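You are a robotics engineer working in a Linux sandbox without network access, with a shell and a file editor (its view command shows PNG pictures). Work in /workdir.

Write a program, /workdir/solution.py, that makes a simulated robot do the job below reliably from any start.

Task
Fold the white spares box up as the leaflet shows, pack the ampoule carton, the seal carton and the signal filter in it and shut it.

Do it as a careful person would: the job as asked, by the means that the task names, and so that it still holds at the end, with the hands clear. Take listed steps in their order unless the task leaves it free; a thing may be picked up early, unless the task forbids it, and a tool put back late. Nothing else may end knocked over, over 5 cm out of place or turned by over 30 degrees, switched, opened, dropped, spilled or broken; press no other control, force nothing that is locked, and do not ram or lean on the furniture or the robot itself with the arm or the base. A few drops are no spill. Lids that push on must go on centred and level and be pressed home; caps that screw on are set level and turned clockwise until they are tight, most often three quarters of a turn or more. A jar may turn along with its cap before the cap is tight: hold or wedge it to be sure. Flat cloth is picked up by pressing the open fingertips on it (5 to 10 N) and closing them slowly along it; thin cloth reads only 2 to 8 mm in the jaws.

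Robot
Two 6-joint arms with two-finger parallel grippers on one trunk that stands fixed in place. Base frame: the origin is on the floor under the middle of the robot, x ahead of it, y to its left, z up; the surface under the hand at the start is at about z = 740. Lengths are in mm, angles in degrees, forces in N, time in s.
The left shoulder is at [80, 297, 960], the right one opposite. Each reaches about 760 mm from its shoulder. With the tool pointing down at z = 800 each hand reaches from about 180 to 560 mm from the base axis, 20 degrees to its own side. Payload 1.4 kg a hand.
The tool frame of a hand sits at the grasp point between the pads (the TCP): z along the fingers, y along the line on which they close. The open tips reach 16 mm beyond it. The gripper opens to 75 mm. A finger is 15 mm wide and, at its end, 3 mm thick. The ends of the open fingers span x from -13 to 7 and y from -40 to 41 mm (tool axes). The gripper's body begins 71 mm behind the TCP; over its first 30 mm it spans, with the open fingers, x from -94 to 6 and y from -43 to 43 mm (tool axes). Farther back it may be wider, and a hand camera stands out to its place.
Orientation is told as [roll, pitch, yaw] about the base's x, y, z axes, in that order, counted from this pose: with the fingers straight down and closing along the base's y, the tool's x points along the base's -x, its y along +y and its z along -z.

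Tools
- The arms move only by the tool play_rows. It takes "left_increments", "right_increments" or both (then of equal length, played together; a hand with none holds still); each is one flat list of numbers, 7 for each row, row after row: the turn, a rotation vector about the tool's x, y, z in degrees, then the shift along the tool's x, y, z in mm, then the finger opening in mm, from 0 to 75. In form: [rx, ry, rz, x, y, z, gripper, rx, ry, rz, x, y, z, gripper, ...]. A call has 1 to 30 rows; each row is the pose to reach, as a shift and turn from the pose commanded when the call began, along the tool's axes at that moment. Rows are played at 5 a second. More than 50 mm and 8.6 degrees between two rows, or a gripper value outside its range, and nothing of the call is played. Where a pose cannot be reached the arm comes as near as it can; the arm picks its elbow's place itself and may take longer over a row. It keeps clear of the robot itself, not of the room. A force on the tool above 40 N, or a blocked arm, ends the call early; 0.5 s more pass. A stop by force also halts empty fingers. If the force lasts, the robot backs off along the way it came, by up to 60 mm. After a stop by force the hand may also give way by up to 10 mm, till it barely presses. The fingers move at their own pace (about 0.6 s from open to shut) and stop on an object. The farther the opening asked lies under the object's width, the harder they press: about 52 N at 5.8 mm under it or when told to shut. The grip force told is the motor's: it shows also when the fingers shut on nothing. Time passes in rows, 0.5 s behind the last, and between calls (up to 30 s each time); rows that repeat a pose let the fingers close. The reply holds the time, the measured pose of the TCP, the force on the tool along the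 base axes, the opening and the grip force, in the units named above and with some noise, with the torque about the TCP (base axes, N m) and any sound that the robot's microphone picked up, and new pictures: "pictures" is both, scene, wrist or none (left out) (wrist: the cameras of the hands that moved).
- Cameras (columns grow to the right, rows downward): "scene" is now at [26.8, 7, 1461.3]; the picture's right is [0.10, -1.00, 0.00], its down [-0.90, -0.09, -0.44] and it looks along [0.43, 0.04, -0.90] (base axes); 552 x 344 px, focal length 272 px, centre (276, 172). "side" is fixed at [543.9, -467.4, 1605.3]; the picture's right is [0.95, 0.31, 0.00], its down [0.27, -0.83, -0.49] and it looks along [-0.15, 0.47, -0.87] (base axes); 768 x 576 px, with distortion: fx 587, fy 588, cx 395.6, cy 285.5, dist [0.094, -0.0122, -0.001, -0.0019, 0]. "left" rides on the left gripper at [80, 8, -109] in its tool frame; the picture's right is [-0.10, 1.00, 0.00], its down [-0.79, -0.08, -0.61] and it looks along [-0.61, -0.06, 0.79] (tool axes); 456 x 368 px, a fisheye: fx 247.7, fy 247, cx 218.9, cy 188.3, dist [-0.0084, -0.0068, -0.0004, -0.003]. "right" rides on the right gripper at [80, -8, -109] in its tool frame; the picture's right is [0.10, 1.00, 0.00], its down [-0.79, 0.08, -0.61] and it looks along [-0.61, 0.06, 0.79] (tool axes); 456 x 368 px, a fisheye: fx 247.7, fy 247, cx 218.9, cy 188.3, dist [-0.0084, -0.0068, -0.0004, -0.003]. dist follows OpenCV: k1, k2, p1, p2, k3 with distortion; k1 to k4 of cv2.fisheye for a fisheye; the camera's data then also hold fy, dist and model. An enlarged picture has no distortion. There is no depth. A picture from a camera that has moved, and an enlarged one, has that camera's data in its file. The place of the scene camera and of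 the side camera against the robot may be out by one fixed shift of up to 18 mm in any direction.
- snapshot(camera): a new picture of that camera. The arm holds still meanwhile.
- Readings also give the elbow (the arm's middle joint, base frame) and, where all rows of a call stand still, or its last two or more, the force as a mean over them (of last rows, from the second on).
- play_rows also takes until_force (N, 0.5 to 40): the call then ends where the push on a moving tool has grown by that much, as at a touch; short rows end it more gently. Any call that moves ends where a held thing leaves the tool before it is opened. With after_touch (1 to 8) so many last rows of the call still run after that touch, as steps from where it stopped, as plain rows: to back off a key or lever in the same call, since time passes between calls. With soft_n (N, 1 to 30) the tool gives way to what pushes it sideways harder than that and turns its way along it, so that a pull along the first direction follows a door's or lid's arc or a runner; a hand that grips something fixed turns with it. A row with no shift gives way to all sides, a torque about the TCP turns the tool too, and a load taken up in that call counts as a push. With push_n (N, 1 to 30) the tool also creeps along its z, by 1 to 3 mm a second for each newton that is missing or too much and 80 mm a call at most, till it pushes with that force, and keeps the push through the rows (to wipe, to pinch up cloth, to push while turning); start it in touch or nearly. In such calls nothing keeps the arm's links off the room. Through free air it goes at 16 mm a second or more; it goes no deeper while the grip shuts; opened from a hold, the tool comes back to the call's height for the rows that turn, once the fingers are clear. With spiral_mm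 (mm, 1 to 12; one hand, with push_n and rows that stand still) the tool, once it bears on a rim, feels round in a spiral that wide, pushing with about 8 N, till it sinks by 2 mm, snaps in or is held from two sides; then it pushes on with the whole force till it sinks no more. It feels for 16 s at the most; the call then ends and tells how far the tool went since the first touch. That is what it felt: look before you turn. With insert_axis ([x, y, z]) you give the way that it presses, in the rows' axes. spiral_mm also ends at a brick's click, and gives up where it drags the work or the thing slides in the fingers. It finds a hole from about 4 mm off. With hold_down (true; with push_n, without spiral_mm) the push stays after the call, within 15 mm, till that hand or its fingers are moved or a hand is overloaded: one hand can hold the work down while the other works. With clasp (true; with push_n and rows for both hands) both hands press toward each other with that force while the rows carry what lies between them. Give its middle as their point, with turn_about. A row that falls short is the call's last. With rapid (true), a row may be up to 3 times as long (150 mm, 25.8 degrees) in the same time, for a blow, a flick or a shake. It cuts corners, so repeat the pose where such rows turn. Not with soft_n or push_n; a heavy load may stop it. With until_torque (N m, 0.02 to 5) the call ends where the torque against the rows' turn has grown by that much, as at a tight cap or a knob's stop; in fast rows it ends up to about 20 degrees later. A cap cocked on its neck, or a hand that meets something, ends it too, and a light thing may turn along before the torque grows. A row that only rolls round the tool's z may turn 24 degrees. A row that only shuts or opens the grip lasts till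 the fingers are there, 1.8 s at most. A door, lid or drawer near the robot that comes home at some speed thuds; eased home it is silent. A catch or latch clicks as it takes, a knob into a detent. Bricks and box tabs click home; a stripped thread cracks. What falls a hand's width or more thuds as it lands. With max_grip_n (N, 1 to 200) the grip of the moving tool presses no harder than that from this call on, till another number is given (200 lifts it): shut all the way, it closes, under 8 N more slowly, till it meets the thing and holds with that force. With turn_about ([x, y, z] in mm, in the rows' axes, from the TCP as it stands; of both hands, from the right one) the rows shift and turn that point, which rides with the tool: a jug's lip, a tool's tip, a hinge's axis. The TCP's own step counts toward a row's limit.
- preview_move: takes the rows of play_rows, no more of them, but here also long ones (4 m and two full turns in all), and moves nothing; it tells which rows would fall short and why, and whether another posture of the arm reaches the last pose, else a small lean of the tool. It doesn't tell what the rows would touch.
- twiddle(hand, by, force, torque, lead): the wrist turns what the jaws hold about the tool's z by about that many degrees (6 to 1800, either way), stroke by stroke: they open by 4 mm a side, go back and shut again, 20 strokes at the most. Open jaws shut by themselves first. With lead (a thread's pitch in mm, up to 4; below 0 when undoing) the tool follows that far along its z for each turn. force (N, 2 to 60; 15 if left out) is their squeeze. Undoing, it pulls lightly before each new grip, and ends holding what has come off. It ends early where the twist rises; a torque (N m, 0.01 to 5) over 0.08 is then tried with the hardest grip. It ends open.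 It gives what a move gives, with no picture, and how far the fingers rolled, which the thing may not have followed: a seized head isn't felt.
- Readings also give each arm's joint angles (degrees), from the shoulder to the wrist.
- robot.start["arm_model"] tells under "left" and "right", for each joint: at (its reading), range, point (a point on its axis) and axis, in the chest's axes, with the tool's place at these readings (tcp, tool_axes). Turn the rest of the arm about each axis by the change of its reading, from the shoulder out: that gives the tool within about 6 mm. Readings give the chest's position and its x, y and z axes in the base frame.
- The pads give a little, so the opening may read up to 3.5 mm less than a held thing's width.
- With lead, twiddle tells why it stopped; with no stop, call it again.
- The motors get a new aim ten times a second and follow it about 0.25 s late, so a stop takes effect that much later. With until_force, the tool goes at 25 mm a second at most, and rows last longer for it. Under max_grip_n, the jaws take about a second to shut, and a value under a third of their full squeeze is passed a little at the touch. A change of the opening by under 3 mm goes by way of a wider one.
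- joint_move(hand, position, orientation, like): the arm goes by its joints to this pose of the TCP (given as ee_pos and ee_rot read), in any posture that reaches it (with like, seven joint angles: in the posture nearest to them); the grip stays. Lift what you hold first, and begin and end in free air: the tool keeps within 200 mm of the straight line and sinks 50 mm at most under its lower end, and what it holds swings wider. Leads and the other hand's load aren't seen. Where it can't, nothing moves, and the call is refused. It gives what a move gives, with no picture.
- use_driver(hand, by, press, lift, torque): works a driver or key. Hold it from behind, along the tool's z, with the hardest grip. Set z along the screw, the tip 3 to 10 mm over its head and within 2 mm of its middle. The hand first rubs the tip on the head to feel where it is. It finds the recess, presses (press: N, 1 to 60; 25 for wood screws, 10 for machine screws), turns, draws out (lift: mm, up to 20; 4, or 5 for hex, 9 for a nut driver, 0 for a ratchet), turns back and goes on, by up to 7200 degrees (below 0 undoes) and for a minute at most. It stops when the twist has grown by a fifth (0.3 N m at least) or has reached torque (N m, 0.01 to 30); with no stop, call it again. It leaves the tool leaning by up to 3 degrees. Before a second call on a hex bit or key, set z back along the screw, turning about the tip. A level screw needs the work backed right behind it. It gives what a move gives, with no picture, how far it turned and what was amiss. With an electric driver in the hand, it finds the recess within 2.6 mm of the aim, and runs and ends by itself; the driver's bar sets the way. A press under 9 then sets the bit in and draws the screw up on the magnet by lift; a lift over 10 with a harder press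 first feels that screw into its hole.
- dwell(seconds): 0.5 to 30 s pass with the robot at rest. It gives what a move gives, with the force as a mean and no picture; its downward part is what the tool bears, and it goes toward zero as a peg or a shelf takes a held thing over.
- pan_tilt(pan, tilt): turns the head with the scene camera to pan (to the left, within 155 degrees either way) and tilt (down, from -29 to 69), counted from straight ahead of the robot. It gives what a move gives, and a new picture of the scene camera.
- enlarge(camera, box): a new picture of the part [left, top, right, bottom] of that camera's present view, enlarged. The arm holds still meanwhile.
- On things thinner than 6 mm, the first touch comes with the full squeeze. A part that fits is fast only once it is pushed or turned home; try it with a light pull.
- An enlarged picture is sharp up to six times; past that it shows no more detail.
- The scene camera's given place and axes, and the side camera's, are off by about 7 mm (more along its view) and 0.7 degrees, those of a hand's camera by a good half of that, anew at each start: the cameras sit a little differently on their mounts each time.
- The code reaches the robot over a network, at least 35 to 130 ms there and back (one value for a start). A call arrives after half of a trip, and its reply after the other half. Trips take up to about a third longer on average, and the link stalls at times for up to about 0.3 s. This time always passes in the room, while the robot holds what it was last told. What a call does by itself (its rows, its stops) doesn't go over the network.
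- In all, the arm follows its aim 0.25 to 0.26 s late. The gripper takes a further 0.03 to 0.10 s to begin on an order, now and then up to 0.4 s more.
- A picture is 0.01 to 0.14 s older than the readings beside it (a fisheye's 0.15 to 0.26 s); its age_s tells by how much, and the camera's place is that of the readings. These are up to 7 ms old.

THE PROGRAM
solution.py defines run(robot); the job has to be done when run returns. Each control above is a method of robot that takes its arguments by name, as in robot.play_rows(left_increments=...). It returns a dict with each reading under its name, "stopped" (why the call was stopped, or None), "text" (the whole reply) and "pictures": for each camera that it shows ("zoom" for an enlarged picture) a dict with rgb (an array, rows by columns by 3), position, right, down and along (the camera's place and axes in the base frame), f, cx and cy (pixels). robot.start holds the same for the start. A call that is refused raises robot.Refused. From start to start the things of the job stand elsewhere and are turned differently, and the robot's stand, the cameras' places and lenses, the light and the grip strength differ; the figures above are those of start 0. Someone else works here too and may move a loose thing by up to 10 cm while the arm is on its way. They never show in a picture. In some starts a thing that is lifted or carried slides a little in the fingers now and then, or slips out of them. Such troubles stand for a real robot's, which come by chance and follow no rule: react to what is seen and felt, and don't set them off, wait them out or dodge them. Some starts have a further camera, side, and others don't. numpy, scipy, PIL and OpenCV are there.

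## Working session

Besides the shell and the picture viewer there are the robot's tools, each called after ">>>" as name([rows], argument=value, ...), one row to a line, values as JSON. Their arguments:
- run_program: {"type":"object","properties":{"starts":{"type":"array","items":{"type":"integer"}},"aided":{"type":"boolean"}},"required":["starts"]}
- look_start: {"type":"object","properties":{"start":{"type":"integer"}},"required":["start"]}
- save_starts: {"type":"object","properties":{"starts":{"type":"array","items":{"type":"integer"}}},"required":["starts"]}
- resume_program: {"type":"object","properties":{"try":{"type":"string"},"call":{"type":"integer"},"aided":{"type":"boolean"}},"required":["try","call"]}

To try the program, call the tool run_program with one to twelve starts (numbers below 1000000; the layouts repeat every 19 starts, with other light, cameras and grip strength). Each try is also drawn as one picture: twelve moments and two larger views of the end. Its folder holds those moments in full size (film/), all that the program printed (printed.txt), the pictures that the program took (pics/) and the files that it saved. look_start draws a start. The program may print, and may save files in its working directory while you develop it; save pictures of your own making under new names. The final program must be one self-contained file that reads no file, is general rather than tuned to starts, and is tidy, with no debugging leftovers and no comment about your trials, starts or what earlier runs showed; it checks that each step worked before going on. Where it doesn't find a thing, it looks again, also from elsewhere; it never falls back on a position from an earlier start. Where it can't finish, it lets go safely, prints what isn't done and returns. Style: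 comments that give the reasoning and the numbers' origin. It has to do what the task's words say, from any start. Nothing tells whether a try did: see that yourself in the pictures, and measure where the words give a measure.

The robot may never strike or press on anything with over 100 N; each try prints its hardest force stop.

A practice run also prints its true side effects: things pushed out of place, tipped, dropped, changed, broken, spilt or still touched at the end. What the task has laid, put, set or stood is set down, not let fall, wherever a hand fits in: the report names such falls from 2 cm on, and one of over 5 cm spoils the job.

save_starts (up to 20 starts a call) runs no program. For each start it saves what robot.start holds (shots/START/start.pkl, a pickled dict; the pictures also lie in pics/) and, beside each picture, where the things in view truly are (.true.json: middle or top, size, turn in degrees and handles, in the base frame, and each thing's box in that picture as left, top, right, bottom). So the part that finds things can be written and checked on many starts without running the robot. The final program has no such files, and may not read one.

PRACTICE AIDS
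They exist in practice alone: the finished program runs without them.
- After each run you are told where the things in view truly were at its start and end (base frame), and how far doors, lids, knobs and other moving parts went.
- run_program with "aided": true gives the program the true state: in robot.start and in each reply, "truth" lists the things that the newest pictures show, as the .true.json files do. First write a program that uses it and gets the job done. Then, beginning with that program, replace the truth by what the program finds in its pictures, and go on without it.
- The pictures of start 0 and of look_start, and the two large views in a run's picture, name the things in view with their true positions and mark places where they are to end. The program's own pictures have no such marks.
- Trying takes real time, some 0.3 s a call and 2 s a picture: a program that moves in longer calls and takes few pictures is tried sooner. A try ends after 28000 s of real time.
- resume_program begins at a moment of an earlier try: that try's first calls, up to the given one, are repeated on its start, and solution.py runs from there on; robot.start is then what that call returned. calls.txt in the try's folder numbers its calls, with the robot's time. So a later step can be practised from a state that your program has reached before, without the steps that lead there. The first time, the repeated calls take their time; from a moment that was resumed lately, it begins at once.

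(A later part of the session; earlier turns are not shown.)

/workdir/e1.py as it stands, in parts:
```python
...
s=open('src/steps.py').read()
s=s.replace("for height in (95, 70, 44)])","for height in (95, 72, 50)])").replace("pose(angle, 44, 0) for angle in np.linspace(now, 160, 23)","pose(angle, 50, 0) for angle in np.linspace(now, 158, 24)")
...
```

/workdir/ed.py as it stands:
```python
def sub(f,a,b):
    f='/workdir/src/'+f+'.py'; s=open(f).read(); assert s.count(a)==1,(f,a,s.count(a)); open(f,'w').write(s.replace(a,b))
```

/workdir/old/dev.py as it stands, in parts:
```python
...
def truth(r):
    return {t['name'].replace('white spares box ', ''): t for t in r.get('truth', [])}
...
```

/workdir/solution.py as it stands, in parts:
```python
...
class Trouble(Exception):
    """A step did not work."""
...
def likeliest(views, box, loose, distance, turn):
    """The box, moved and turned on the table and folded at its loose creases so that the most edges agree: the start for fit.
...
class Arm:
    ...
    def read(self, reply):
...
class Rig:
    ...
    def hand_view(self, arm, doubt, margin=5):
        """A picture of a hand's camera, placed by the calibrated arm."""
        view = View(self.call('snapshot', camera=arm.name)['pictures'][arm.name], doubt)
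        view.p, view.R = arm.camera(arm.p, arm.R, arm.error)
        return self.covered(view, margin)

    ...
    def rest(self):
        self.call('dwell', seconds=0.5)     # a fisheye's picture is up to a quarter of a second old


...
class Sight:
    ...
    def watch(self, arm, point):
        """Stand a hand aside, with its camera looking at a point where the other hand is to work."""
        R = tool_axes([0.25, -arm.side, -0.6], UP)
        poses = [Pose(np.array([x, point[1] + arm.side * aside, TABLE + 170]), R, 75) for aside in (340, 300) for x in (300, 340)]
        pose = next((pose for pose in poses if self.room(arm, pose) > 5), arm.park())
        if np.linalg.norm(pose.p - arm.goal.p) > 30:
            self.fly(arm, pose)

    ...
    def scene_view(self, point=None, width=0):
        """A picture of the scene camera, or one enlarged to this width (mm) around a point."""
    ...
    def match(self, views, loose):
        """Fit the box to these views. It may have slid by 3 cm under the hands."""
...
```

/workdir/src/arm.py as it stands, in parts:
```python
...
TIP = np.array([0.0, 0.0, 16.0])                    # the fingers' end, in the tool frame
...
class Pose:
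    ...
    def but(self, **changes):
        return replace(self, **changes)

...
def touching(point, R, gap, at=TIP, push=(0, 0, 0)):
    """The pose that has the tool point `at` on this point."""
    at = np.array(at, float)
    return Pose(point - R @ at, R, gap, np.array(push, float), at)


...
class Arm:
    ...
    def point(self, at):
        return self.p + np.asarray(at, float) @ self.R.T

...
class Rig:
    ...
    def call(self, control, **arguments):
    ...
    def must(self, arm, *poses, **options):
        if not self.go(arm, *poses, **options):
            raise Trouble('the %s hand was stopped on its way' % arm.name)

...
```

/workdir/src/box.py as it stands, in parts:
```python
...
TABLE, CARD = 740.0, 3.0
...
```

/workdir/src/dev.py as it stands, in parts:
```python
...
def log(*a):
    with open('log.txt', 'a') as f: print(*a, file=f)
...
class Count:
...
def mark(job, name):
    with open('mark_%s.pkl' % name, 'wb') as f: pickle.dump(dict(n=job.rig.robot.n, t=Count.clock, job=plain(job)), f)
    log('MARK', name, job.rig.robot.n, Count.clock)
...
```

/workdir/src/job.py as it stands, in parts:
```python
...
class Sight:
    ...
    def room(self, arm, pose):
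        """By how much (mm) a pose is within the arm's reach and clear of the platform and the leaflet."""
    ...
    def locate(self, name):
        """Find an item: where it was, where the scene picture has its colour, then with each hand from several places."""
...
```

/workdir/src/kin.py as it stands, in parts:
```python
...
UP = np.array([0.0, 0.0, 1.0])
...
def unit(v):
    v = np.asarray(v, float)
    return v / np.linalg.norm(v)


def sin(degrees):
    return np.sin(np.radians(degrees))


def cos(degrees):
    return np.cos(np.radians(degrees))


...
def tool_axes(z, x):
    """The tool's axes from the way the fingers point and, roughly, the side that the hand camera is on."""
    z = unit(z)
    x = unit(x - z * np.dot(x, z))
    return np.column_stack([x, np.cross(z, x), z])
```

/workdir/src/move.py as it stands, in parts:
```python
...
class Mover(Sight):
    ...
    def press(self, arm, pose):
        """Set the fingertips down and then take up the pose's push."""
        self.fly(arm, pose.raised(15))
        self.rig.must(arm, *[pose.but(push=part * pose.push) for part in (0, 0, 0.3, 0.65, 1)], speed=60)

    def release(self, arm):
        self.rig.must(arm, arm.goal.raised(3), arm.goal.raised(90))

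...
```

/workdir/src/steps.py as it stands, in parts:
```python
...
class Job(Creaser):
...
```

```bash
cd /workdir && python3 - <<'EOF'
from ed import sub
sub('job','''        """Find the box anew, with the arms out of the way. Someone may have moved it by 10 cm."""
        view = self.scene_view()
        for _ in range(3):
            self.box = likeliest([view], self.box, loose, 120, 24)
            with suppress(Trouble):
                close = self.scene_view(self.box(0, 50, 30), 700)
                close.doubt = (0, 0)
                return self.match([close], loose)
        raise Trouble('the box was not found')
''','''        """Find the box anew: someone may have moved it by 10 cm. First with the arms out of the way, then with their cameras too."""
        before = self.box
        for helpers in ([], self.rig.arms):
            self.box = before
            for arm in helpers:
                self.watch(arm, before(0, 50, 0))
                self.rig.rest()
            whole, aside = self.scene_view(), [self.rig.hand_view(arm, (3, 0.5)) for arm in helpers]
            for _ in range(3):
                self.box = likeliest([whole] + aside, self.box, loose, 120, 24)
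                with suppress(Trouble):
                    close = self.scene_view(self.box(0, 50, 30), 700)
                    close.doubt = (0, 0)
                    return self.match([close] + aside, loose)
        raise Trouble('the box was not found')
''')
EOF
cat > fin <<'EOF'
#!/usr/bin/env python3
# builds the clean program: ./fin [out]
import sys,re,os
os.chdir('/workdir')
src=''.join(open('src/%s.py'%n).read() for n in open('src/ORDER').read().split() if n!='dev')
src=''.join(l for l in src.splitlines(True) if not l.rstrip().endswith('# DEV'))
compile(src,'solution.py','exec'); open(sys.argv[1] if len(sys.argv)>1 else 'solution.py','w').write(src); print(src.count('\n'),'lines')
EOF
chmod +x fin; ./fin /tmp/clean.py; python3 -m pyflakes /tmp/clean.py 2>&1 | head; grep -n "log(\|DEBUG\|hand(self\|state(self\|Count\b" /tmp/clean.py | grep -v "np.log" | head; ./mk QUIET=1
```

```text
2072 lines
python3.13: No module named pyflakes
1209:        if not (by_scene(known) or any(by_hand(self.rig.arms[int(y < 0)], [(np.clip(x - 40, 230, 380), abs(y))]) for x, y, _ in known)
```

>>> run_program(starts=[59,60,61,62,64,65,68,69,72,73,75,78], aided=true)

```text
start 59: the program ran to its end; ended at 1617 s after 903 calls; force stops 5, the hardest at 40 N; side effects: none; picture: runs/066_start59/film.png
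truly, at the start (base frame, mm): white spares box middle [283.0, 9.0, 741.0], turned -16.0 degrees; ampoule carton middle [266.0, -285.0, 750.0], turned -22.0 degrees; white spares box inside top [284.0, 11.0, 743.0], turned -16.0 degrees; seal carton middle [488.0, -267.0, 750.0], turned 60.0 degrees; signal filter middle [237.0, 529.0, 750.0], turned -36.0 degrees; white spares box right front ear middle [374.0, -128.0, 741.0], turned to -0.0 degrees (shut 90.0, open 0.0); white spares box inner wall middle [239.0, -144.0, 741.0], turned to -0.0 degrees (shut 90.0, open 0.0); white spares box wall top middle [247.0, -119.0, 741.0], turned to -0.0 degrees (shut 90.0, open 0.0); white spares box back wall middle [312.0, 111.0, 741.0], turned to -0.0 degrees (shut 90.0, open 0.0); white spares box front wall middle [254.0, -92.0, 741.0], turned to -0.0 degrees (shut 90.0, open 0.0); white spares box lid middle [340.0, 208.0, 741.0], turned to 0.0 degrees (shut 90.0, open 0.0); white spares box right side middle [404.0, -25.0, 741.0], turned to 0.0 degrees (shut 90.0, open 0.0); white spares box left back ear middle [191.0, 145.0, 741.0], turned to 0.0 degrees (shut 90.0, open 0.0); white spares box left lid wing middle [229.0, 242.0, 741.0], turned to 0.0 degrees (shut 90.0, open 0.0); white spares box right back ear middle [433.0, 76.0, 741.0], turned to 0.0 degrees (shut 90.0, open 0.0); white spares box right lid wing middle [451.0, 179.0, 741.0], turned to 0.0 degrees (shut 90.0, open 0.0)
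truly, at the end (base frame, mm): white spares box middle [379.0, -45.0, 741.0], turned 4.0 degrees; ampoule carton middle [404.0, -71.0, 753.0], turned 3.0 degrees; white spares box inside top [379.0, -44.0, 743.0], turned 4.0 degrees; seal carton middle [404.0, -6.0, 753.0], turned 3.0 degrees; signal filter middle [324.0, -44.0, 753.0], turned 93.0 degrees
truly, parts that move: white spares box right front ear turns from 90 (shut) to 0 (open) degrees: -0 at the start, -15.4 to 157.2 on the way, 89.6 at the end; white spares box inner wall turns from 90 (shut) to 0 (open) degrees: -0 at the start, -0 to 108.5 on the way, 98 at the end; white spares box wall top turns from 90 (shut) to 0 (open) degrees: -0 at the start, -0.3 to 98.6 on the way, 81.1 at the end; white spares box back wall turns from 90 (shut) to 0 (open) degrees: -0 at the start, -2.4 to 91.3 on the way, 87.9 at the end; white spares box front wall turns from 90 (shut) to 0 (open) degrees: -0 at the start, -6.8 to 90.7 on the way, 89.5 at the end; white spares box lid turns from 90 (shut) to 0 (open) degrees: 0 at the start, -0.2 to 94.5 on the way, 94.5 at the end; white spares box right side turns from 90 (shut) to 0 (open) degrees: 0 at the start, 0 to 143.3 on the way, 89.8 at the end; white spares box left back ear turns from 90 (shut) to 0 (open) degrees: 0 at the start, -28.6 to 158.2 on the way, 92.5 at the end

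start 60: the program ran to its end; ended at 1508 s after 848 calls; force stops 1, the hardest at 40 N; side effects: none; picture: runs/066_start60/film.png
truly, at the start (base frame, mm): white spares box middle [276.0, 56.0, 741.0], turned 0.0 degrees; ampoule carton middle [282.0, -290.0, 750.0], turned 163.0 degrees; white spares box inside top [276.0, 58.0, 743.0], turned 0.0 degrees; seal carton middle [265.0, -193.0, 750.0], turned -138.0 degrees; signal filter middle [325.0, 508.0, 750.0], turned 18.0 degrees; white spares box lid middle [277.0, 262.0, 741.0], turned to 0.0 degrees (shut 90.0, open 0.0); white spares box inner wall middle [275.0, -104.0, 741.0], turned to -0.0 degrees (shut 90.0, open 0.0); white spares box back wall middle [276.0, 162.0, 741.0], turned to -0.0 degrees (shut 90.0, open 0.0); white spares box wall top middle [275.0, -77.0, 741.0], turned to -0.0 degrees (shut 90.0, open 0.0); white spares box right lid wing middle [392.0, 265.0, 741.0], turned to 0.0 degrees (shut 90.0, open 0.0); white spares box front wall middle [275.0, -50.0, 741.0], turned to -0.0 degrees (shut 90.0, open 0.0); white spares box right back ear middle [402.0, 161.0, 741.0], turned to 0.0 degrees (shut 90.0, open 0.0); white spares box lid flap middle [277.0, 359.0, 741.0], turned to 0.0 degrees (shut 90.0, open 0.0); white spares box left front ear middle [150.0, -51.0, 741.0], turned to -0.0 degrees (shut 90.0, open 0.0); white spares box left lid wing middle [162.0, 266.0, 741.0], turned to 0.0 degrees (shut 90.0, open 0.0); white spares box right front ear middle [401.0, -52.0, 741.0], turned to -0.0 degrees (shut 90.0, open 0.0)
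truly, at the end (base frame, mm): white spares box middle [365.0, -79.0, 741.0], turned 1.0 degrees; ampoule carton middle [386.0, -105.0, 753.0], turned -179.0 degrees; white spares box inside top [365.0, -78.0, 743.0], turned 1.0 degrees; seal carton middle [387.0, -44.0, 753.0], turned -179.0 degrees; signal filter middle [309.0, -78.0, 753.0], turned 91.0 degrees
truly, parts that move: white spares box lid turns from 90 (shut) to 0 (open) degrees: 0 at the start, -0.2 to 94.3 on the way, 94.3 at the end; white spares box inner wall turns from 90 (shut) to 0 (open) degrees: -0 at the start, -0 to 109.3 on the way, 98.1 at the end; white spares box back wall turns from 90 (shut) to 0 (open) degrees: -0 at the start, -2.5 to 91.3 on the way, 87.5 at the end; white spares box wall top turns from 90 (shut) to 0 (open) degrees: -0 at the start, -0 to 98.7 on the way, 81 at the end; white spares box right lid wing turns from 90 (shut) to 0 (open) degrees: 0 at the start, 0 to 165.2 on the way, 88.2 at the end; white spares box front wall turns from 90 (shut) to 0 (open) degrees: -0 at the start, -7.4 to 90.9 on the way, 89.5 at the end; white spares box right back ear turns from 90 (shut) to 0 (open) degrees: 0 at the start, -10.9 to 157.3 on the way, 89.7 at the end; white spares box lid flap turns from 90 (shut) to 0 (open) degrees: 0 at the start, 0 to 124.3 on the way, 85.4 at the end

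start 61: the program ran to its end; ended at 1379 s after 771 calls; force stops 1, the hardest at 40 N; side effects: none; picture: runs/066_start61/film.png
truly, at the start (base frame, mm): white spares box middle [382.0, -148.0, 741.0], turned -15.0 degrees; ampoule carton middle [566.0, -363.0, 750.0], turned 128.0 degrees; white spares box inside top [383.0, -146.0, 743.0], turned -15.0 degrees; seal carton middle [407.0, -439.0, 750.0], turned 127.0 degrees; signal filter middle [346.0, 401.0, 750.0], turned -88.0 degrees; white spares box left back ear middle [289.0, -13.0, 741.0], turned to 0.0 degrees (shut 90.0, open 0.0); white spares box left lid wing middle [326.0, 85.0, 741.0], turned to 0.0 degrees (shut 90.0, open 0.0); white spares box left side middle [261.0, -114.0, 741.0], turned to 0.0 degrees (shut 90.0, open 0.0); white spares box lid middle [437.0, 51.0, 741.0], turned to 0.0 degrees (shut 90.0, open 0.0); white spares box back wall middle [410.0, -46.0, 741.0], turned to -0.0 degrees (shut 90.0, open 0.0); white spares box lid flap middle [462.0, 144.0, 741.0], turned to 0.0 degrees (shut 90.0, open 0.0); white spares box left front ear middle [233.0, -218.0, 741.0], turned to -0.0 degrees (shut 90.0, open 0.0); white spares box right lid wing middle [549.0, 24.0, 741.0], turned to 0.0 degrees (shut 90.0, open 0.0); white spares box right back ear middle [531.0, -80.0, 741.0], turned to 0.0 degrees (shut 90.0, open 0.0); white spares box front wall middle [354.0, -250.0, 741.0], turned to -0.0 degrees (shut 90.0, open 0.0); white spares box inner wall middle [340.0, -302.0, 741.0], turned to 0.0 degrees (shut 90.0, open 0.0)
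truly, at the end (base frame, mm): white spares box middle [354.0, -70.0, 741.0], turned -2.0 degrees; ampoule carton middle [374.0, -96.0, 753.0], turned 179.0 degrees; white spares box inside top [354.0, -68.0, 743.0], turned -2.0 degrees; seal carton middle [372.0, -34.0, 753.0], turned 178.0 degrees; signal filter middle [295.0, -67.0, 753.0], turned 88.0 degrees
truly, parts that move: white spares box left back ear turns from 90 (shut) to 0 (open) degrees: 0 at the start, -27.8 to 158.2 on the way, 89.4 at the end; white spares box left lid wing turns from 90 (shut) to 0 (open) degrees: 0 at the start, 0 to 167.7 on the way, 93.7 at the end; white spares box left side turns from 90 (shut) to 0 (open) degrees: 0 at the start, 0 to 148 on the way, 89.7 at the end; white spares box lid turns from 90 (shut) to 0 (open) degrees: 0 at the start, -0.3 to 94.3 on the way, 94.3 at the end; white spares box back wall turns from 90 (shut) to 0 (open) degrees: -0 at the start, -0.8 to 91.3 on the way, 87.5 at the end; white spares box lid flap turns from 90 (shut) to 0 (open) degrees: 0 at the start, 0 to 124.1 on the way, 85.5 at the end; white spares box left front ear turns from 90 (shut) to 0 (open) degrees: -0 at the start, -27.8 to 157 on the way, 89.6 at the end; white spares box right lid wing turns from 90 (shut) to 0 (open) degrees: 0 at the start, 0 to 167.6 on the way, 88.4 at the end

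start 62: the program ran to its end; ended at 1360 s after 722 calls; force stops 0; side effects: none; picture: runs/066_start62/film.png
truly, at the start (base frame, mm): white spares box middle [307.0, -70.0, 741.0], turned -6.0 degrees; ampoule carton middle [509.0, -298.0, 750.0], turned -23.0 degrees; white spares box inside top [307.0, -68.0, 743.0], turned -6.0 degrees; seal carton middle [403.0, -406.0, 750.0], turned 47.0 degrees; signal filter middle [267.0, 415.0, 750.0], turned -114.0 degrees; white spares box back wall middle [318.0, 35.0, 741.0], turned to -0.0 degrees (shut 90.0, open 0.0); white spares box left back ear middle [193.0, 48.0, 741.0], turned to 0.0 degrees (shut 90.0, open 0.0); white spares box lid middle [328.0, 135.0, 741.0], turned to 0.0 degrees (shut 90.0, open 0.0); white spares box left lid wing middle [214.0, 150.0, 741.0], turned to 0.0 degrees (shut 90.0, open 0.0); white spares box inner wall middle [290.0, -229.0, 741.0], turned to -0.0 degrees (shut 90.0, open 0.0); white spares box wall top middle [293.0, -202.0, 741.0], turned to -0.0 degrees (shut 90.0, open 0.0); white spares box left side middle [182.0, -57.0, 741.0], turned to 0.0 degrees (shut 90.0, open 0.0); white spares box front wall middle [295.0, -175.0, 741.0], turned to -0.0 degrees (shut 90.0, open 0.0); white spares box right front ear middle [420.0, -190.0, 741.0], turned to -0.0 degrees (shut 90.0, open 0.0); white spares box right back ear middle [442.0, 22.0, 741.0], turned to 0.0 degrees (shut 90.0, open 0.0); white spares box right lid wing middle [443.0, 126.0, 741.0], turned to 0.0 degrees (shut 90.0, open 0.0)
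truly, at the end (base frame, mm): white spares box middle [377.0, -86.0, 741.0], turned 0.0 degrees; ampoule carton middle [400.0, -110.0, 753.0], turned -1.0 degrees; white spares box inside top [377.0, -85.0, 743.0], turned 0.0 degrees; seal carton middle [401.0, -48.0, 753.0], turned 180.0 degrees; signal filter middle [319.0, -87.0, 753.0], turned -90.0 degrees
truly, parts that move: white spares box back wall turns from 90 (shut) to 0 (open) degrees: -0 at the start, -1.5 to 91.2 on the way, 87.8 at the end; white spares box left back ear turns from 90 (shut) to 0 (open) degrees: 0 at the start, -24.7 to 158 on the way, 92.1 at the end; white spares box lid turns from 90 (shut) to 0 (open) degrees: 0 at the start, -0.3 to 93.7 on the way, 93.7 at the end; white spares box left lid wing turns from 90 (shut) to 0 (open) degrees: 0 at the start, 0 to 167.5 on the way, 93 at the end; white spares box inner wall turns from 90 (shut) to 0 (open) degrees: -0 at the start, -0 to 110.3 on the way, 98.9 at the end; white spares box wall top turns from 90 (shut) to 0 (open) degrees: -0 at the start, -0.3 to 98.4 on the way, 80.1 at the end; white spares box left side turns from 90 (shut) to 0 (open) degrees: 0 at the start, 0 to 146.6 on the way, 89.5 at the end; white spares box front wall turns from 90 (shut) to 0 (open) degrees: -0 at the start, -3.8 to 90.6 on the way, 89.5 at the end

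start 64: the program ran to its end; ended at 1445 s after 782 calls; force stops 0; side effects: none; picture: runs/066_start64/film.png
truly, at the start (base frame, mm): white spares box middle [303.0, 63.0, 741.0], turned 8.0 degrees; ampoule carton middle [378.0, -218.0, 750.0], turned -76.0 degrees; white spares box inside top [302.0, 65.0, 743.0], turned 8.0 degrees; seal carton middle [467.0, -191.0, 750.0], turned -87.0 degrees; signal filter middle [418.0, 437.0, 750.0], turned 7.0 degrees; white spares box right back ear middle [413.0, 185.0, 741.0], turned to 0.0 degrees (shut 90.0, open 0.0); white spares box right lid wing middle [388.0, 287.0, 741.0], turned to 0.0 degrees (shut 90.0, open 0.0); white spares box back wall middle [288.0, 168.0, 741.0], turned to -0.0 degrees (shut 90.0, open 0.0); white spares box lid middle [274.0, 268.0, 741.0], turned to 0.0 degrees (shut 90.0, open 0.0); white spares box right side middle [427.0, 81.0, 741.0], turned to 0.0 degrees (shut 90.0, open 0.0); white spares box lid flap middle [261.0, 363.0, 741.0], turned to 0.0 degrees (shut 90.0, open 0.0); leaflet middle [636.0, 127.0, 873.0], turned -91.0 degrees; white spares box left lid wing middle [160.0, 255.0, 741.0], turned to 0.0 degrees (shut 90.0, open 0.0); white spares box left back ear middle [164.0, 150.0, 741.0], turned to 0.0 degrees (shut 90.0, open 0.0); white spares box right front ear middle [442.0, -26.0, 741.0], turned to -0.0 degrees (shut 90.0, open 0.0); white spares box front wall middle [317.0, -41.0, 741.0], turned to -0.0 degrees (shut 90.0, open 0.0)
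truly, at the end (base frame, mm): white spares box middle [372.0, -70.0, 741.0], turned -2.0 degrees; ampoule carton middle [395.0, -93.0, 753.0], turned -3.0 degrees; white spares box inside top [372.0, -68.0, 743.0], turned -2.0 degrees; seal carton middle [397.0, -33.0, 753.0], turned -2.0 degrees; signal filter middle [314.0, -64.0, 753.0], turned 87.0 degrees
truly, parts that move: white spares box right back ear turns from 90 (shut) to 0 (open) degrees: 0 at the start, -22.1 to 157.5 on the way, 89.7 at the end; white spares box right lid wing turns from 90 (shut) to 0 (open) degrees: 0 at the start, 0 to 168.5 on the way, 89.1 at the end; white spares box back wall turns from 90 (shut) to 0 (open) degrees: -0 at the start, -0.6 to 91.2 on the way, 87.5 at the end; white spares box lid turns from 90 (shut) to 0 (open) degrees: 0 at the start, -0.3 to 94.3 on the way, 94.3 at the end; white spares box right side turns from 90 (shut) to 0 (open) degrees: 0 at the start, 0 to 145.7 on the way, 89.5 at the end; white spares box lid flap turns from 90 (shut) to 0 (open) degrees: 0 at the start, 0 to 120.9 on the way, 85.4 at the end; white spares box left lid wing turns from 90 (shut) to 0 (open) degrees: 0 at the start, 0 to 167.8 on the way, 89.3 at the end; white spares box left back ear turns from 90 (shut) to 0 (open) degrees: 0 at the start, -24.8 to 158.4 on the way, 89.5 at the end

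start 65: the program ran to its end; ended at 1488 s after 814 calls; force stops 0; side effects: none; picture: runs/066_start65/film.png
truly, at the start (base frame, mm): white spares box middle [378.0, -17.0, 741.0], turned 5.0 degrees; ampoule carton middle [439.0, -276.0, 750.0], turned -4.0 degrees; white spares box inside top [378.0, -15.0, 743.0], turned 5.0 degrees; seal carton middle [300.0, -391.0, 750.0], turned 84.0 degrees; signal filter middle [335.0, 390.0, 750.0], turned 109.0 degrees; white spares box back wall middle [369.0, 89.0, 741.0], turned to -0.0 degrees (shut 90.0, open 0.0); white spares box left back ear middle [244.0, 78.0, 741.0], turned to 0.0 degrees (shut 90.0, open 0.0); white spares box lid middle [360.0, 189.0, 741.0], turned to 0.0 degrees (shut 90.0, open 0.0); white spares box left lid wing middle [245.0, 182.0, 741.0], turned to 0.0 degrees (shut 90.0, open 0.0); white spares box left side middle [252.0, -27.0, 741.0], turned to 0.0 degrees (shut 90.0, open 0.0); white spares box inner wall middle [391.0, -176.0, 741.0], turned to -0.0 degrees (shut 90.0, open 0.0); white spares box right back ear middle [494.0, 99.0, 741.0], turned to 0.0 degrees (shut 90.0, open 0.0); white spares box wall top middle [389.0, -149.0, 741.0], turned to -0.0 degrees (shut 90.0, open 0.0); white spares box left front ear middle [262.0, -134.0, 741.0], turned to -0.0 degrees (shut 90.0, open 0.0); white spares box front wall middle [387.0, -122.0, 741.0], turned to -0.0 degrees (shut 90.0, open 0.0); white spares box right lid wing middle [475.0, 202.0, 741.0], turned to 0.0 degrees (shut 90.0, open 0.0)
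truly, at the end (base frame, mm): white spares box middle [394.0, -101.0, 741.0], turned -1.0 degrees; ampoule carton middle [412.0, -125.0, 753.0], turned -1.0 degrees; white spares box inside top [394.0, -100.0, 743.0], turned -1.0 degrees; seal carton middle [417.0, -65.0, 753.0], turned 179.0 degrees; signal filter middle [338.0, -89.0, 753.0], turned 89.0 degrees
truly, parts that move: white spares box back wall turns from 90 (shut) to 0 (open) degrees: -0 at the start, -3.1 to 91 on the way, 87.8 at the end; white spares box left back ear turns from 90 (shut) to 0 (open) degrees: 0 at the start, -29.7 to 157.8 on the way, 92.4 at the end; white spares box lid turns from 90 (shut) to 0 (open) degrees: 0 at the start, -0.3 to 94 on the way, 94 at the end; white spares box left lid wing turns from 90 (shut) to 0 (open) degrees: 0 at the start, 0 to 167.9 on the way, 93.2 at the end; white spares box left side turns from 90 (shut) to 0 (open) degrees: 0 at the start, 0 to 148.5 on the way, 89.7 at the end; white spares box inner wall turns from 90 (shut) to 0 (open) degrees: -0 at the start, -0.1 to 105.7 on the way, 98.4 at the end; white spares box right back ear turns from 90 (shut) to 0 (open) degrees: 0 at the start, -28 to 157.9 on the way, 92.2 at the end; white spares box wall top turns from 90 (shut) to 0 (open) degrees: -0 at the start, -0.1 to 98.4 on the way, 80.6 at the end

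start 68: the program ran to its end; ended at 312 s after 182 calls; force stops 0; side effects: none; picture: runs/066_start68/film.png
truly, at the start (base frame, mm): white spares box middle [419.0, -66.0, 741.0], turned 4.0 degrees; ampoule carton middle [333.0, -492.0, 750.0], turned -94.0 degrees; white spares box inside top [419.0, -64.0, 743.0], turned 4.0 degrees; seal carton middle [483.0, -355.0, 750.0], turned 173.0 degrees; signal filter middle [631.0, 226.0, 750.0], turned -100.0 degrees; white spares box left back ear middle [286.0, 29.0, 741.0], turned to 0.0 degrees (shut 90.0, open 0.0); white spares box left side middle [294.0, -75.0, 741.0], turned to 0.0 degrees (shut 90.0, open 0.0); white spares box left lid wing middle [288.0, 134.0, 741.0], turned to 0.0 degrees (shut 90.0, open 0.0); white spares box back wall middle [411.0, 40.0, 741.0], turned to -0.0 degrees (shut 90.0, open 0.0); white spares box lid middle [403.0, 140.0, 741.0], turned to 0.0 degrees (shut 90.0, open 0.0); white spares box left front ear middle [302.0, -183.0, 741.0], turned to -0.0 degrees (shut 90.0, open 0.0); white spares box inner wall middle [431.0, -225.0, 741.0], turned to -0.0 degrees (shut 90.0, open 0.0); white spares box wall top middle [429.0, -199.0, 741.0], turned to -0.0 degrees (shut 90.0, open 0.0); white spares box front wall middle [427.0, -171.0, 741.0], turned to -0.0 degrees (shut 90.0, open 0.0); white spares box lid flap middle [396.0, 236.0, 741.0], turned to 0.0 degrees (shut 90.0, open 0.0); white spares box right back ear middle [536.0, 49.0, 741.0], turned to 0.0 degrees (shut 90.0, open 0.0)
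truly, at the end (base frame, mm): white spares box middle [419.0, -66.0, 741.0], turned 4.0 degrees; ampoule carton middle [333.0, -492.0, 750.0], turned -94.0 degrees; white spares box inside top [419.0, -64.0, 743.0], turned 4.0 degrees; seal carton middle [483.0, -355.0, 750.0], turned 173.0 degrees; signal filter middle [631.0, 226.0, 750.0], turned -100.0 degrees
truly, parts that move: white spares box left back ear turns from 90 (shut) to 0 (open) degrees: 0 at the start, 0 to 0 on the way, 0 at the end; white spares box left side turns from 90 (shut) to 0 (open) degrees: 0 at the start, 0 to 0 on the way, 0 at the end; white spares box left lid wing turns from 90 (shut) to 0 (open) degrees: 0 at the start, 0 to 0 on the way, 0 at the end; white spares box back wall turns from 90 (shut) to 0 (open) degrees: -0 at the start, -0 to -0 on the way, -0 at the end; white spares box lid turns from 90 (shut) to 0 (open) degrees: 0 at the start, 0 to 0 on the way, 0 at the end; white spares box left front ear turns from 90 (shut) to 0 (open) degrees: -0 at the start, -0 to -0 on the way, -0 at the end; white spares box inner wall turns from 90 (shut) to 0 (open) degrees: -0 at the start, -0 to -0 on the way, -0 at the end; white spares box wall top turns from 90 (shut) to 0 (open) degrees: -0 at the start, -0 to -0 on the way, -0 at the end
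FAILED prepare Trouble('the signal filter could not be moved')

start 69: the program ran to its end; ended at 1499 s after 852 calls; force stops 0; side effects: none; picture: runs/066_start69/film.png
truly, at the start (base frame, mm): white spares box middle [413.0, 0.0, 741.0], turned 9.0 degrees; ampoule carton middle [452.0, -441.0, 750.0], turned -61.0 degrees; white spares box inside top [413.0, 2.0, 743.0], turned 9.0 degrees; seal carton middle [614.0, -204.0, 750.0], turned -159.0 degrees; signal filter middle [301.0, 429.0, 750.0], turned -58.0 degrees; white spares box left back ear middle [273.0, 84.0, 741.0], turned to 0.0 degrees (shut 90.0, open 0.0); white spares box left side middle [289.0, -19.0, 741.0], turned to 0.0 degrees (shut 90.0, open 0.0); white spares box left front ear middle [307.0, -126.0, 741.0], turned to -0.0 degrees (shut 90.0, open 0.0); white spares box left lid wing middle [266.0, 189.0, 741.0], turned to 0.0 degrees (shut 90.0, open 0.0); white spares box back wall middle [397.0, 105.0, 741.0], turned to -0.0 degrees (shut 90.0, open 0.0); white spares box lid middle [381.0, 204.0, 741.0], turned to 0.0 degrees (shut 90.0, open 0.0); white spares box inner wall middle [439.0, -158.0, 741.0], turned to -0.0 degrees (shut 90.0, open 0.0); white spares box wall top middle [435.0, -131.0, 741.0], turned to -0.0 degrees (shut 90.0, open 0.0); white spares box front wall middle [430.0, -104.0, 741.0], turned to -0.0 degrees (shut 90.0, open 0.0); white spares box lid flap middle [365.0, 299.0, 741.0], turned to 0.0 degrees (shut 90.0, open 0.0); white spares box right back ear middle [521.0, 124.0, 741.0], turned to 0.0 degrees (shut 90.0, open 0.0)
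truly, at the end (base frame, mm): white spares box middle [401.0, -75.0, 741.0], turned 2.0 degrees; ampoule carton middle [428.0, -96.0, 753.0], turned 2.0 degrees; white spares box inside top [401.0, -74.0, 743.0], turned 2.0 degrees; seal carton middle [423.0, -36.0, 753.0], turned -177.0 degrees; signal filter middle [343.0, -73.0, 753.0], turned 92.0 degrees
truly, parts that move: white spares box left back ear turns from 90 (shut) to 0 (open) degrees: 0 at the start, -27.8 to 158.1 on the way, 92.3 at the end; white spares box left side turns from 90 (shut) to 0 (open) degrees: 0 at the start, 0 to 148 on the way, 89.5 at the end; white spares box left front ear turns from 90 (shut) to 0 (open) degrees: -0 at the start, -27.8 to 157.7 on the way, 89.6 at the end; white spares box left lid wing turns from 90 (shut) to 0 (open) degrees: 0 at the start, 0 to 167.7 on the way, 93.6 at the end; white spares box back wall turns from 90 (shut) to 0 (open) degrees: -0 at the start, -0.7 to 91.2 on the way, 87.8 at the end; white spares box lid turns from 90 (shut) to 0 (open) degrees: 0 at the start, -0.3 to 93.7 on the way, 93.7 at the end; white spares box inner wall turns from 90 (shut) to 0 (open) degrees: -0 at the start, -0 to 107.2 on the way, 98 at the end; white spares box wall top turns from 90 (shut) to 0 (open) degrees: -0 at the start, -0.1 to 97.8 on the way, 81.1 at the end

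start 72: the program ran to its end; ended at 1396 s after 816 calls; force stops 2, the hardest at 40 N; side effects: none; picture: runs/066_start72/film.png
truly, at the start (base frame, mm): white spares box middle [334.0, -111.0, 741.0], turned 21.0 degrees; ampoule carton middle [431.0, -394.0, 750.0], turned 133.0 degrees; white spares box inside top [334.0, -109.0, 743.0], turned 21.0 degrees; seal carton middle [548.0, -324.0, 750.0], turned -176.0 degrees; signal filter middle [471.0, 377.0, 750.0], turned 148.0 degrees; white spares box wall top middle [383.0, -235.0, 741.0], turned to -0.0 degrees (shut 90.0, open 0.0); white spares box inner wall middle [392.0, -260.0, 741.0], turned to -0.0 degrees (shut 90.0, open 0.0); white spares box front wall middle [373.0, -209.0, 741.0], turned to -0.0 degrees (shut 90.0, open 0.0); white spares box lid middle [259.0, 82.0, 741.0], turned to -0.0 degrees (shut 90.0, open 0.0); white spares box back wall middle [296.0, -12.0, 741.0], turned to -0.0 degrees (shut 90.0, open 0.0); white spares box left front ear middle [256.0, -256.0, 741.0], turned to -0.0 degrees (shut 90.0, open 0.0); white spares box left lid wing middle [151.0, 42.0, 741.0], turned to 0.0 degrees (shut 90.0, open 0.0); white spares box right lid wing middle [366.0, 126.0, 741.0], turned to 0.0 degrees (shut 90.0, open 0.0); white spares box left back ear middle [179.0, -58.0, 741.0], turned to 0.0 degrees (shut 90.0, open 0.0); white spares box lid flap middle [224.0, 171.0, 741.0], turned to 0.0 degrees (shut 90.0, open 0.0); white spares box right back ear middle [413.0, 33.0, 741.0], turned to 0.0 degrees (shut 90.0, open 0.0)
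truly, at the end (base frame, mm): white spares box middle [353.0, -68.0, 741.0], turned -2.0 degrees; ampoule carton middle [376.0, -95.0, 753.0], turned 178.0 degrees; white spares box inside top [353.0, -67.0, 743.0], turned -2.0 degrees; seal carton middle [376.0, -33.0, 753.0], turned 178.0 degrees; signal filter middle [294.0, -63.0, 753.0], turned -92.0 degrees
truly, parts that move: white spares box wall top turns from 90 (shut) to 0 (open) degrees: -0 at the start, -0.2 to 98.1 on the way, 80.1 at the end; white spares box inner wall turns from 90 (shut) to 0 (open) degrees: -0 at the start, -0 to 109.5 on the way, 99 at the end; white spares box front wall turns from 90 (shut) to 0 (open) degrees: -0 at the start, -4.9 to 90.6 on the way, 89.5 at the end; white spares box lid turns from 90 (shut) to 0 (open) degrees: -0 at the start, -0.2 to 93.5 on the way, 93.5 at the end; white spares box back wall turns from 90 (shut) to 0 (open) degrees: -0 at the start, -1.2 to 91.3 on the way, 87.5 at the end; white spares box left front ear turns from 90 (shut) to 0 (open) degrees: -0 at the start, -24.1 to 156.9 on the way, 89.6 at the end; white spares box left lid wing turns from 90 (shut) to 0 (open) degrees: 0 at the start, 0 to 168.4 on the way, 94.6 at the end; white spares box right lid wing turns from 90 (shut) to 0 (open) degrees: 0 at the start, 0 to 169.3 on the way, 90 at the end

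start 73: the program ran to its end; ended at 1373 s after 752 calls; force stops 2, the hardest at 40 N; side effects: none; picture: runs/066_start73/film.png
truly, at the start (base frame, mm): white spares box middle [379.0, -60.0, 741.0], turned -2.0 degrees; ampoule carton middle [331.0, -437.0, 750.0], turned -107.0 degrees; white spares box inside top [379.0, -58.0, 743.0], turned -2.0 degrees; seal carton middle [614.0, -366.0, 750.0], turned -179.0 degrees; signal filter middle [469.0, 313.0, 750.0], turned 12.0 degrees; white spares box left back ear middle [257.0, 50.0, 741.0], turned to 0.0 degrees (shut 90.0, open 0.0); white spares box left lid wing middle [271.0, 154.0, 741.0], turned to 0.0 degrees (shut 90.0, open 0.0); white spares box back wall middle [383.0, 46.0, 741.0], turned to -0.0 degrees (shut 90.0, open 0.0); white spares box left side middle [253.0, -55.0, 741.0], turned to 0.0 degrees (shut 90.0, open 0.0); white spares box lid middle [386.0, 147.0, 741.0], turned to 0.0 degrees (shut 90.0, open 0.0); white spares box inner wall middle [374.0, -219.0, 741.0], turned to -0.0 degrees (shut 90.0, open 0.0); white spares box left front ear middle [250.0, -163.0, 741.0], turned to -0.0 degrees (shut 90.0, open 0.0); white spares box wall top middle [374.0, -193.0, 741.0], turned to -0.0 degrees (shut 90.0, open 0.0); white spares box front wall middle [375.0, -165.0, 741.0], turned to -0.0 degrees (shut 90.0, open 0.0); white spares box lid flap middle [389.0, 243.0, 741.0], turned to 0.0 degrees (shut 90.0, open 0.0); white spares box right back ear middle [508.0, 41.0, 741.0], turned to 0.0 degrees (shut 90.0, open 0.0)
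truly, at the end (base frame, mm): white spares box middle [384.0, -61.0, 741.0], turned -1.0 degrees; ampoule carton middle [402.0, -88.0, 753.0], turned -1.0 degrees; white spares box inside top [384.0, -59.0, 743.0], turned -1.0 degrees; seal carton middle [414.0, -25.0, 753.0], turned 177.0 degrees; signal filter middle [327.0, -56.0, 753.0], turned 88.0 degrees
truly, parts that move: white spares box left back ear turns from 90 (shut) to 0 (open) degrees: 0 at the start, -27.8 to 158 on the way, 92.9 at the end; white spares box left lid wing turns from 90 (shut) to 0 (open) degrees: 0 at the start, 0 to 167.1 on the way, 92.7 at the end; white spares box back wall turns from 90 (shut) to 0 (open) degrees: -0 at the start, -1.9 to 91.3 on the way, 87.9 at the end; white spares box left side turns from 90 (shut) to 0 (open) degrees: 0 at the start, 0 to 148 on the way, 89.7 at the end; white spares box lid turns from 90 (shut) to 0 (open) degrees: 0 at the start, -0.2 to 93.6 on the way, 93.6 at the end; white spares box inner wall turns from 90 (shut) to 0 (open) degrees: -0 at the start, -0 to 110.8 on the way, 97.9 at the end; white spares box left front ear turns from 90 (shut) to 0 (open) degrees: -0 at the start, -27.8 to 157.2 on the way, 89.6 at the end; white spares box wall top turns from 90 (shut) to 0 (open) degrees: -0 at the start, -0.3 to 98.4 on the way, 81.1 at the end

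start 75: the program ran to its end; ended at 1398 s after 802 calls; force stops 0; side effects: none; picture: runs/066_start75/film.png
truly, at the start (base frame, mm): white spares box middle [370.0, -124.0, 741.0], turned 26.0 degrees; ampoule carton middle [248.0, -383.0, 750.0], turned -81.0 degrees; white spares box inside top [370.0, -123.0, 743.0], turned 26.0 degrees; seal carton middle [488.0, -501.0, 750.0], turned 48.0 degrees; signal filter middle [365.0, 234.0, 750.0], turned 18.0 degrees; white spares box left front ear middle [305.0, -276.0, 741.0], turned to -0.0 degrees (shut 90.0, open 0.0); white spares box back wall middle [324.0, -29.0, 741.0], turned to -0.0 degrees (shut 90.0, open 0.0); white spares box lid middle [280.0, 61.0, 741.0], turned to 0.0 degrees (shut 90.0, open 0.0); white spares box left back ear middle [212.0, -85.0, 741.0], turned to 0.0 degrees (shut 90.0, open 0.0); white spares box left lid wing middle [175.0, 13.0, 741.0], turned to 0.0 degrees (shut 90.0, open 0.0); white spares box left side middle [257.0, -179.0, 741.0], turned to 0.0 degrees (shut 90.0, open 0.0); white spares box front wall middle [417.0, -219.0, 741.0], turned to -0.0 degrees (shut 90.0, open 0.0); white spares box wall top middle [429.0, -244.0, 741.0], turned to -0.0 degrees (shut 90.0, open 0.0); white spares box inner wall middle [441.0, -268.0, 741.0], turned to -0.0 degrees (shut 90.0, open 0.0); white spares box lid flap middle [238.0, 147.0, 741.0], turned to 0.0 degrees (shut 90.0, open 0.0); white spares box right back ear middle [437.0, 25.0, 741.0], turned to 0.0 degrees (shut 90.0, open 0.0)
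truly, at the end (base frame, mm): white spares box middle [359.0, -84.0, 741.0], turned -1.0 degrees; ampoule carton middle [379.0, -111.0, 753.0], turned -1.0 degrees; white spares box inside top [359.0, -83.0, 743.0], turned -1.0 degrees; seal carton middle [381.0, -46.0, 753.0], turned 178.0 degrees; signal filter middle [300.0, -81.0, 753.0], turned 88.0 degrees
truly, parts that move: white spares box left front ear turns from 90 (shut) to 0 (open) degrees: -0 at the start, -28.3 to 157.3 on the way, 89.6 at the end; white spares box back wall turns from 90 (shut) to 0 (open) degrees: -0 at the start, -0.3 to 91.2 on the way, 87.5 at the end; white spares box lid turns from 90 (shut) to 0 (open) degrees: 0 at the start, -0.2 to 94.1 on the way, 94.1 at the end; white spares box left back ear turns from 90 (shut) to 0 (open) degrees: 0 at the start, -28.8 to 158.5 on the way, 90.1 at the end; white spares box left lid wing turns from 90 (shut) to 0 (open) degrees: 0 at the start, 0 to 164.7 on the way, 91.7 at the end; white spares box left side turns from 90 (shut) to 0 (open) degrees: 0 at the start, 0 to 148.3 on the way, 89.5 at the end; white spares box front wall turns from 90 (shut) to 0 (open) degrees: -0 at the start, -4.9 to 90.6 on the way, 89.5 at the end; white spares box wall top turns from 90 (shut) to 0 (open) degrees: -0 at the start, -0.3 to 98.4 on the way, 79.5 at the end

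start 78: the program ran to its end; ended at 1446 s after 821 calls; force stops 6, the hardest at 44 N; side effects: none; picture: runs/066_start78/film.png
truly, at the start (base frame, mm): white spares box middle [283.0, 10.0, 741.0], turned -16.0 degrees; ampoule carton middle [267.0, -284.0, 750.0], turned -22.0 degrees; white spares box inside top [284.0, 11.0, 743.0], turned -16.0 degrees; seal carton middle [488.0, -267.0, 750.0], turned 60.0 degrees; signal filter middle [237.0, 529.0, 750.0], turned -36.0 degrees; white spares box front wall middle [254.0, -92.0, 741.0], turned to -0.0 degrees (shut 90.0, open 0.0); white spares box wall top middle [247.0, -118.0, 741.0], turned to -0.0 degrees (shut 90.0, open 0.0); white spares box right front ear middle [375.0, -128.0, 741.0], turned to -0.0 degrees (shut 90.0, open 0.0); white spares box inner wall middle [239.0, -144.0, 741.0], turned to -0.0 degrees (shut 90.0, open 0.0); white spares box right side middle [404.0, -25.0, 741.0], turned to 0.0 degrees (shut 90.0, open 0.0); white spares box back wall middle [312.0, 111.0, 741.0], turned to -0.0 degrees (shut 90.0, open 0.0); white spares box lid middle [339.0, 208.0, 741.0], turned to 0.0 degrees (shut 90.0, open 0.0); white spares box left back ear middle [191.0, 145.0, 741.0], turned to 0.0 degrees (shut 90.0, open 0.0); white spares box left front ear middle [133.0, -59.0, 741.0], turned to -0.0 degrees (shut 90.0, open 0.0); white spares box right back ear middle [433.0, 77.0, 741.0], turned to 0.0 degrees (shut 90.0, open 0.0); white spares box left lid wing middle [229.0, 243.0, 741.0], turned to 0.0 degrees (shut 90.0, open 0.0)
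truly, at the end (base frame, mm): white spares box middle [351.0, -26.0, 741.0], turned 0.0 degrees; ampoule carton middle [375.0, -50.0, 753.0], turned 0.0 degrees; white spares box inside top [351.0, -25.0, 743.0], turned 0.0 degrees; seal carton middle [377.0, 12.0, 753.0], turned -1.0 degrees; signal filter middle [296.0, -26.0, 753.0], turned 90.0 degrees
truly, parts that move: white spares box front wall turns from 90 (shut) to 0 (open) degrees: -0 at the start, -5.5 to 90.8 on the way, 89.5 at the end; white spares box wall top turns from 90 (shut) to 0 (open) degrees: -0 at the start, -0.2 to 98.1 on the way, 80 at the end; white spares box right front ear turns from 90 (shut) to 0 (open) degrees: -0 at the start, -19.4 to 157.5 on the way, 89.6 at the end; white spares box inner wall turns from 90 (shut) to 0 (open) degrees: -0 at the start, -0 to 108.5 on the way, 99 at the end; white spares box right side turns from 90 (shut) to 0 (open) degrees: 0 at the start, 0 to 143 on the way, 89.5 at the end; white spares box back wall turns from 90 (shut) to 0 (open) degrees: -0 at the start, -2.7 to 91.3 on the way, 87.5 at the end; white spares box lid turns from 90 (shut) to 0 (open) degrees: 0 at the start, -0.3 to 94 on the way, 94 at the end; white spares box left back ear turns from 90 (shut) to 0 (open) degrees: 0 at the start, -21.5 to 157.6 on the way, 89.8 at the end
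```

```bash
cd /workdir; ./sm 66 | sed -E 's/ END.*//; s/#[0-9]+//g'; cut -c1-170 runs/066_start68/log.txt | sed -n '4p;9,34p'
```

```text
59: prepare@0 raise_sid@247 t t t turn_ears@727 roll_fron@896 crease_li@980 t raise_bac@1316 pack@1369 shut@1488 end@1579
60: prepare@0 raise_sid@233 t t turn_ears@649 roll_fron@814 crease_li@897 raise_bac@1180 pack@1259 shut@1379 end@1470
61: prepare@0 raise_sid@203 turn_ears@556 roll_fron@717 crease_li@774 raise_bac@1061 pack@1136 shut@1251 end@1341
62: prepare@0 raise_sid@216 turn_ears@504 roll_fron@675 crease_li@732 raise_bac@1052 pack@1108 shut@1227 end@1320
64: prepare@0 raise_sid@232 turn_ears@582 roll_fron@743 crease_li@801 t raise_bac@1115 pack@1191 shut@1310 end@1406
65: prepare@0 raise_sid@213 t turn_ears@566 roll_fron@746 crease_li@827 raise_bac@1189 pack@1245 shut@1361 end@1451
68: prepare@0 [signal filter not where] [signal filter not where] [signal filter not where]
69: prepare@0 raise_sid@226 t turn_ears@606 roll_fron@766 crease_li@850 raise_bac@1198 pack@1253 shut@1371 end@1462
72: prepare@0 raise_sid@219 t t t t t turn_ears@604 roll_fron@764 crease_li@818 raise_bac@1074 pack@1151 shut@1268 end@1360
73: prepare@0 raise_sid@192 turn_ears@509 roll_fron@672 crease_li@731 raise_bac@1039 pack@1091 shut@1239 end@1333
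75: prepare@0 raise_sid@204 t t t turn_ears@517 roll_fron@674 crease_li@758 raise_bac@1079 pack@1154 shut@1270 end@1360
78: prepare@0 raise_sid@241 t turn_ears@572 roll_fron@730 crease_li@811 t t raise_bac@1117 pack@1192 [seal carton slipped out] shut@1319 end@1410
survey [425.2 -72.2 740. ] 4.542571583794149 leaflet [621. -59. 740.] edge 216.0  | 419 -66 741 y4 t0
  item ampoule carton [ 340.4 -494.6] 84.0 t137 ('TRUE', [333.0, -492.0, 750.0], -94.0, 0)
  item seal carton [ 489.7 -357.9] 177.0 t137 ('TRUE', [483.0, -355.0, 750.0], 173.0, 0)
  item signal filter [633.2 217.4] 77.0 t137 ('TRUE', [631.0, 226.0, 750.0], -100.0, 0)
draw_near signal filter left 50 room 20
  item signal filter [635.7 216.6] 78.0 t145 ('TRUE', [631.0, 226.0, 750.0], -100.0, 0)
TROUBLE the signal filter is not where it was  | 419 -66 741 y4 t0
  look3 486/487 [425.5 -72.1  -0.8] y4.5    TRUE  | 419 -66 741 y4 t0
  item signal filter [626.  215.4] 86.0 t167 ('TRUE', [631.0, 226.0, 750.0], -100.0, 0)
draw_near signal filter left 45 room 20
  item signal filter [632.9 217.4] 78.0 t182 ('TRUE', [631.0, 226.0, 750.0], -100.0, 0)
  item signal filter [638.8 217.2] 77.0 t199 ('TRUE', [631.0, 226.0, 750.0], -100.0, 0)
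draw_near signal filter left 50 room 20
  item signal filter [633.3 217.5] 77.0 t212 ('TRUE', [631.0, 226.0, 750.0], -100.0, 0)
  item signal filter [639.1 217.7] 78.0 t228 ('TRUE', [631.0, 226.0, 750.0], -100.0, 0)
draw_near signal filter left 50 room 20
  item signal filter [633.8 218.7] 83.0 t241 ('TRUE', [631.0, 226.0, 750.0], -100.0, 0)
TROUBLE the signal filter is not where it was  | 419 -66 741 y4 t0
  look4 486/487 [425.5 -72.1  -0.8] y4.5    TRUE  | 419 -66 741 y4 t0
  item signal filter [632.9 218. ] 77.0 t272 ('TRUE', [631.0, 226.0, 750.0], -100.0, 0)
draw_near signal filter left 50 room 20
  item signal filter [637.4 215.6] 78.0 t278 ('TRUE', [631.0, 226.0, 750.0], -100.0, 0)
TROUBLE the signal filter is not where it was  | 419 -66 741 y4 t0
  look5 486/487 [425.5 -72.1  -0.8] y4.5    TRUE  | 419 -66 741 y4 t0
  item signal filter [626.  215.8] 87.0 t299 ('TRUE', [631.0, 226.0, 750.0], -100.0, 0)
Traceback (most recent call last):
  File "solution.py", line 2195, in run
```

```bash
cd /workdir && grep -h "draw_near" runs/06[0-6]_start*/log.txt | sort | uniq -c | sort -rn | head -24; grep -A2 "draw_near signal" runs/06[0-3]_start*/log.txt | cut -c1-150 | head -8; ls runs/066_start68/film | tr '\n' ' '; sed -n '92,102p' runs/066_start68/calls.txt | tr '\n' ';'
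```

```text
      4 draw_near signal filter left 50 room 20
      3 draw_near seal carton right 30 room 20
      2 draw_near seal carton right 30 room 10
      2 draw_near seal carton right 20 room 10
      1 draw_near signal filter right 15 room -33
      1 draw_near signal filter right -20 room -38
      1 draw_near signal filter left 45 room 20
      1 draw_near seal carton right 40 room 20
      1 draw_near seal carton right 25 room 10
      1 draw_near seal carton right 15 room 10
      1 draw_near ampoule carton right 25 room 10
      1 draw_near ampoule carton right 20 room 20
      1 draw_near ampoule carton right 20 room 10
      1 draw_near ampoule carton right 15 room 10
runs/062_start54/log.txt:draw_near signal filter right -20 room -38
runs/062_start54/log.txt-    > play_rows right hand out of reach, approached as far as the arm can: row 15 (row 15: the arm would meet the robot's bod
runs/062_start54/log.txt-TROUBLE the right hand was stopped on its way s-=90 fe-=90 be-=94 be+=86 fw=90 top=80 iw=99 bw=44 lid=20 w-=94 fl=62 | 349 -9
--
runs/062_start57/log.txt:draw_near signal filter right 15 room -33
runs/062_start57/log.txt-    > play_rows right hand out of reach, approached as far as the arm can: row 20 (row 20: the arm would meet the robot's bod
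runs/062_start57/log.txt-TROUBLE the right hand was stopped on its way s+=90 fe-=90 fe+=90 be+=94 fw=90 top=80 iw=99 bw=44 lid=15 w+=93 fl=65 | 342 51
00_0s.png 01_16s.png 02_45s.png 03_69s.png 04_85s.png 05_114s.png 06_139s.png 07_158s.png 08_187s.png 09_235s.png 10_272s.png 11_312s.png 92 139.4 s enlarge;93 144.2 s play_rows;94 145.3 s dwell;95 145.4 s snapshot;96 147.9 s play_rows;97 149.9 s play_rows;98 153.2 s play_rows;99 155.1 s play_rows;100 158.3 s play_rows;101 159.4 s dwell;102 159.7 s snapshot;
```

```bash
cd /workdir && cat > e1.py <<'EOF'
def _clear(self):
    mark(self, 'cal'); rig = self.rig; arm = rig.arms[0]
    def rep(tag):
        t = Count.truth.get('signal filter'); log(tag, 't%.0f' % Count.clock, arm.point(TIP) - [0, 0, TABLE], 'F', arm.force, 'lag %.0f' % np.linalg.norm(arm.sent[0] - arm.told[0]), t and (t['centre'], t['yaw'], t['tilt']))
    item = self.locate('signal filter'); out = unit((item.p - arm.points[0]) * [1, 1, 0])
    for tilt, push in ((30, 7), (30, 3), (45, 7)):
        item = self.locate('signal filter')
        pose = touching(item.p + 10 * UP, tool_axes(sin(tilt) * out - cos(tilt) * UP, -out), 0, push=-push * UP)
        log('tilt', tilt, 'room', self.room(arm, pose))
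        self.press(arm, pose); rig.call('dwell', seconds=.5); rig.call('enlarge', camera='left', box=[130, 110, 330, 270]); rep('pressed')
        for d in (10, 25):
            rig.must(arm, pose.but(p=pose.p - d * out), speed=40); rig.call('snapshot', camera='left'); rep('drawn %d' % d)
        self.release(arm)
Job.clear_table = _clear
EOF
./mk e1.py LAST=prepare QUIET=1
```

```text
(no output)
```

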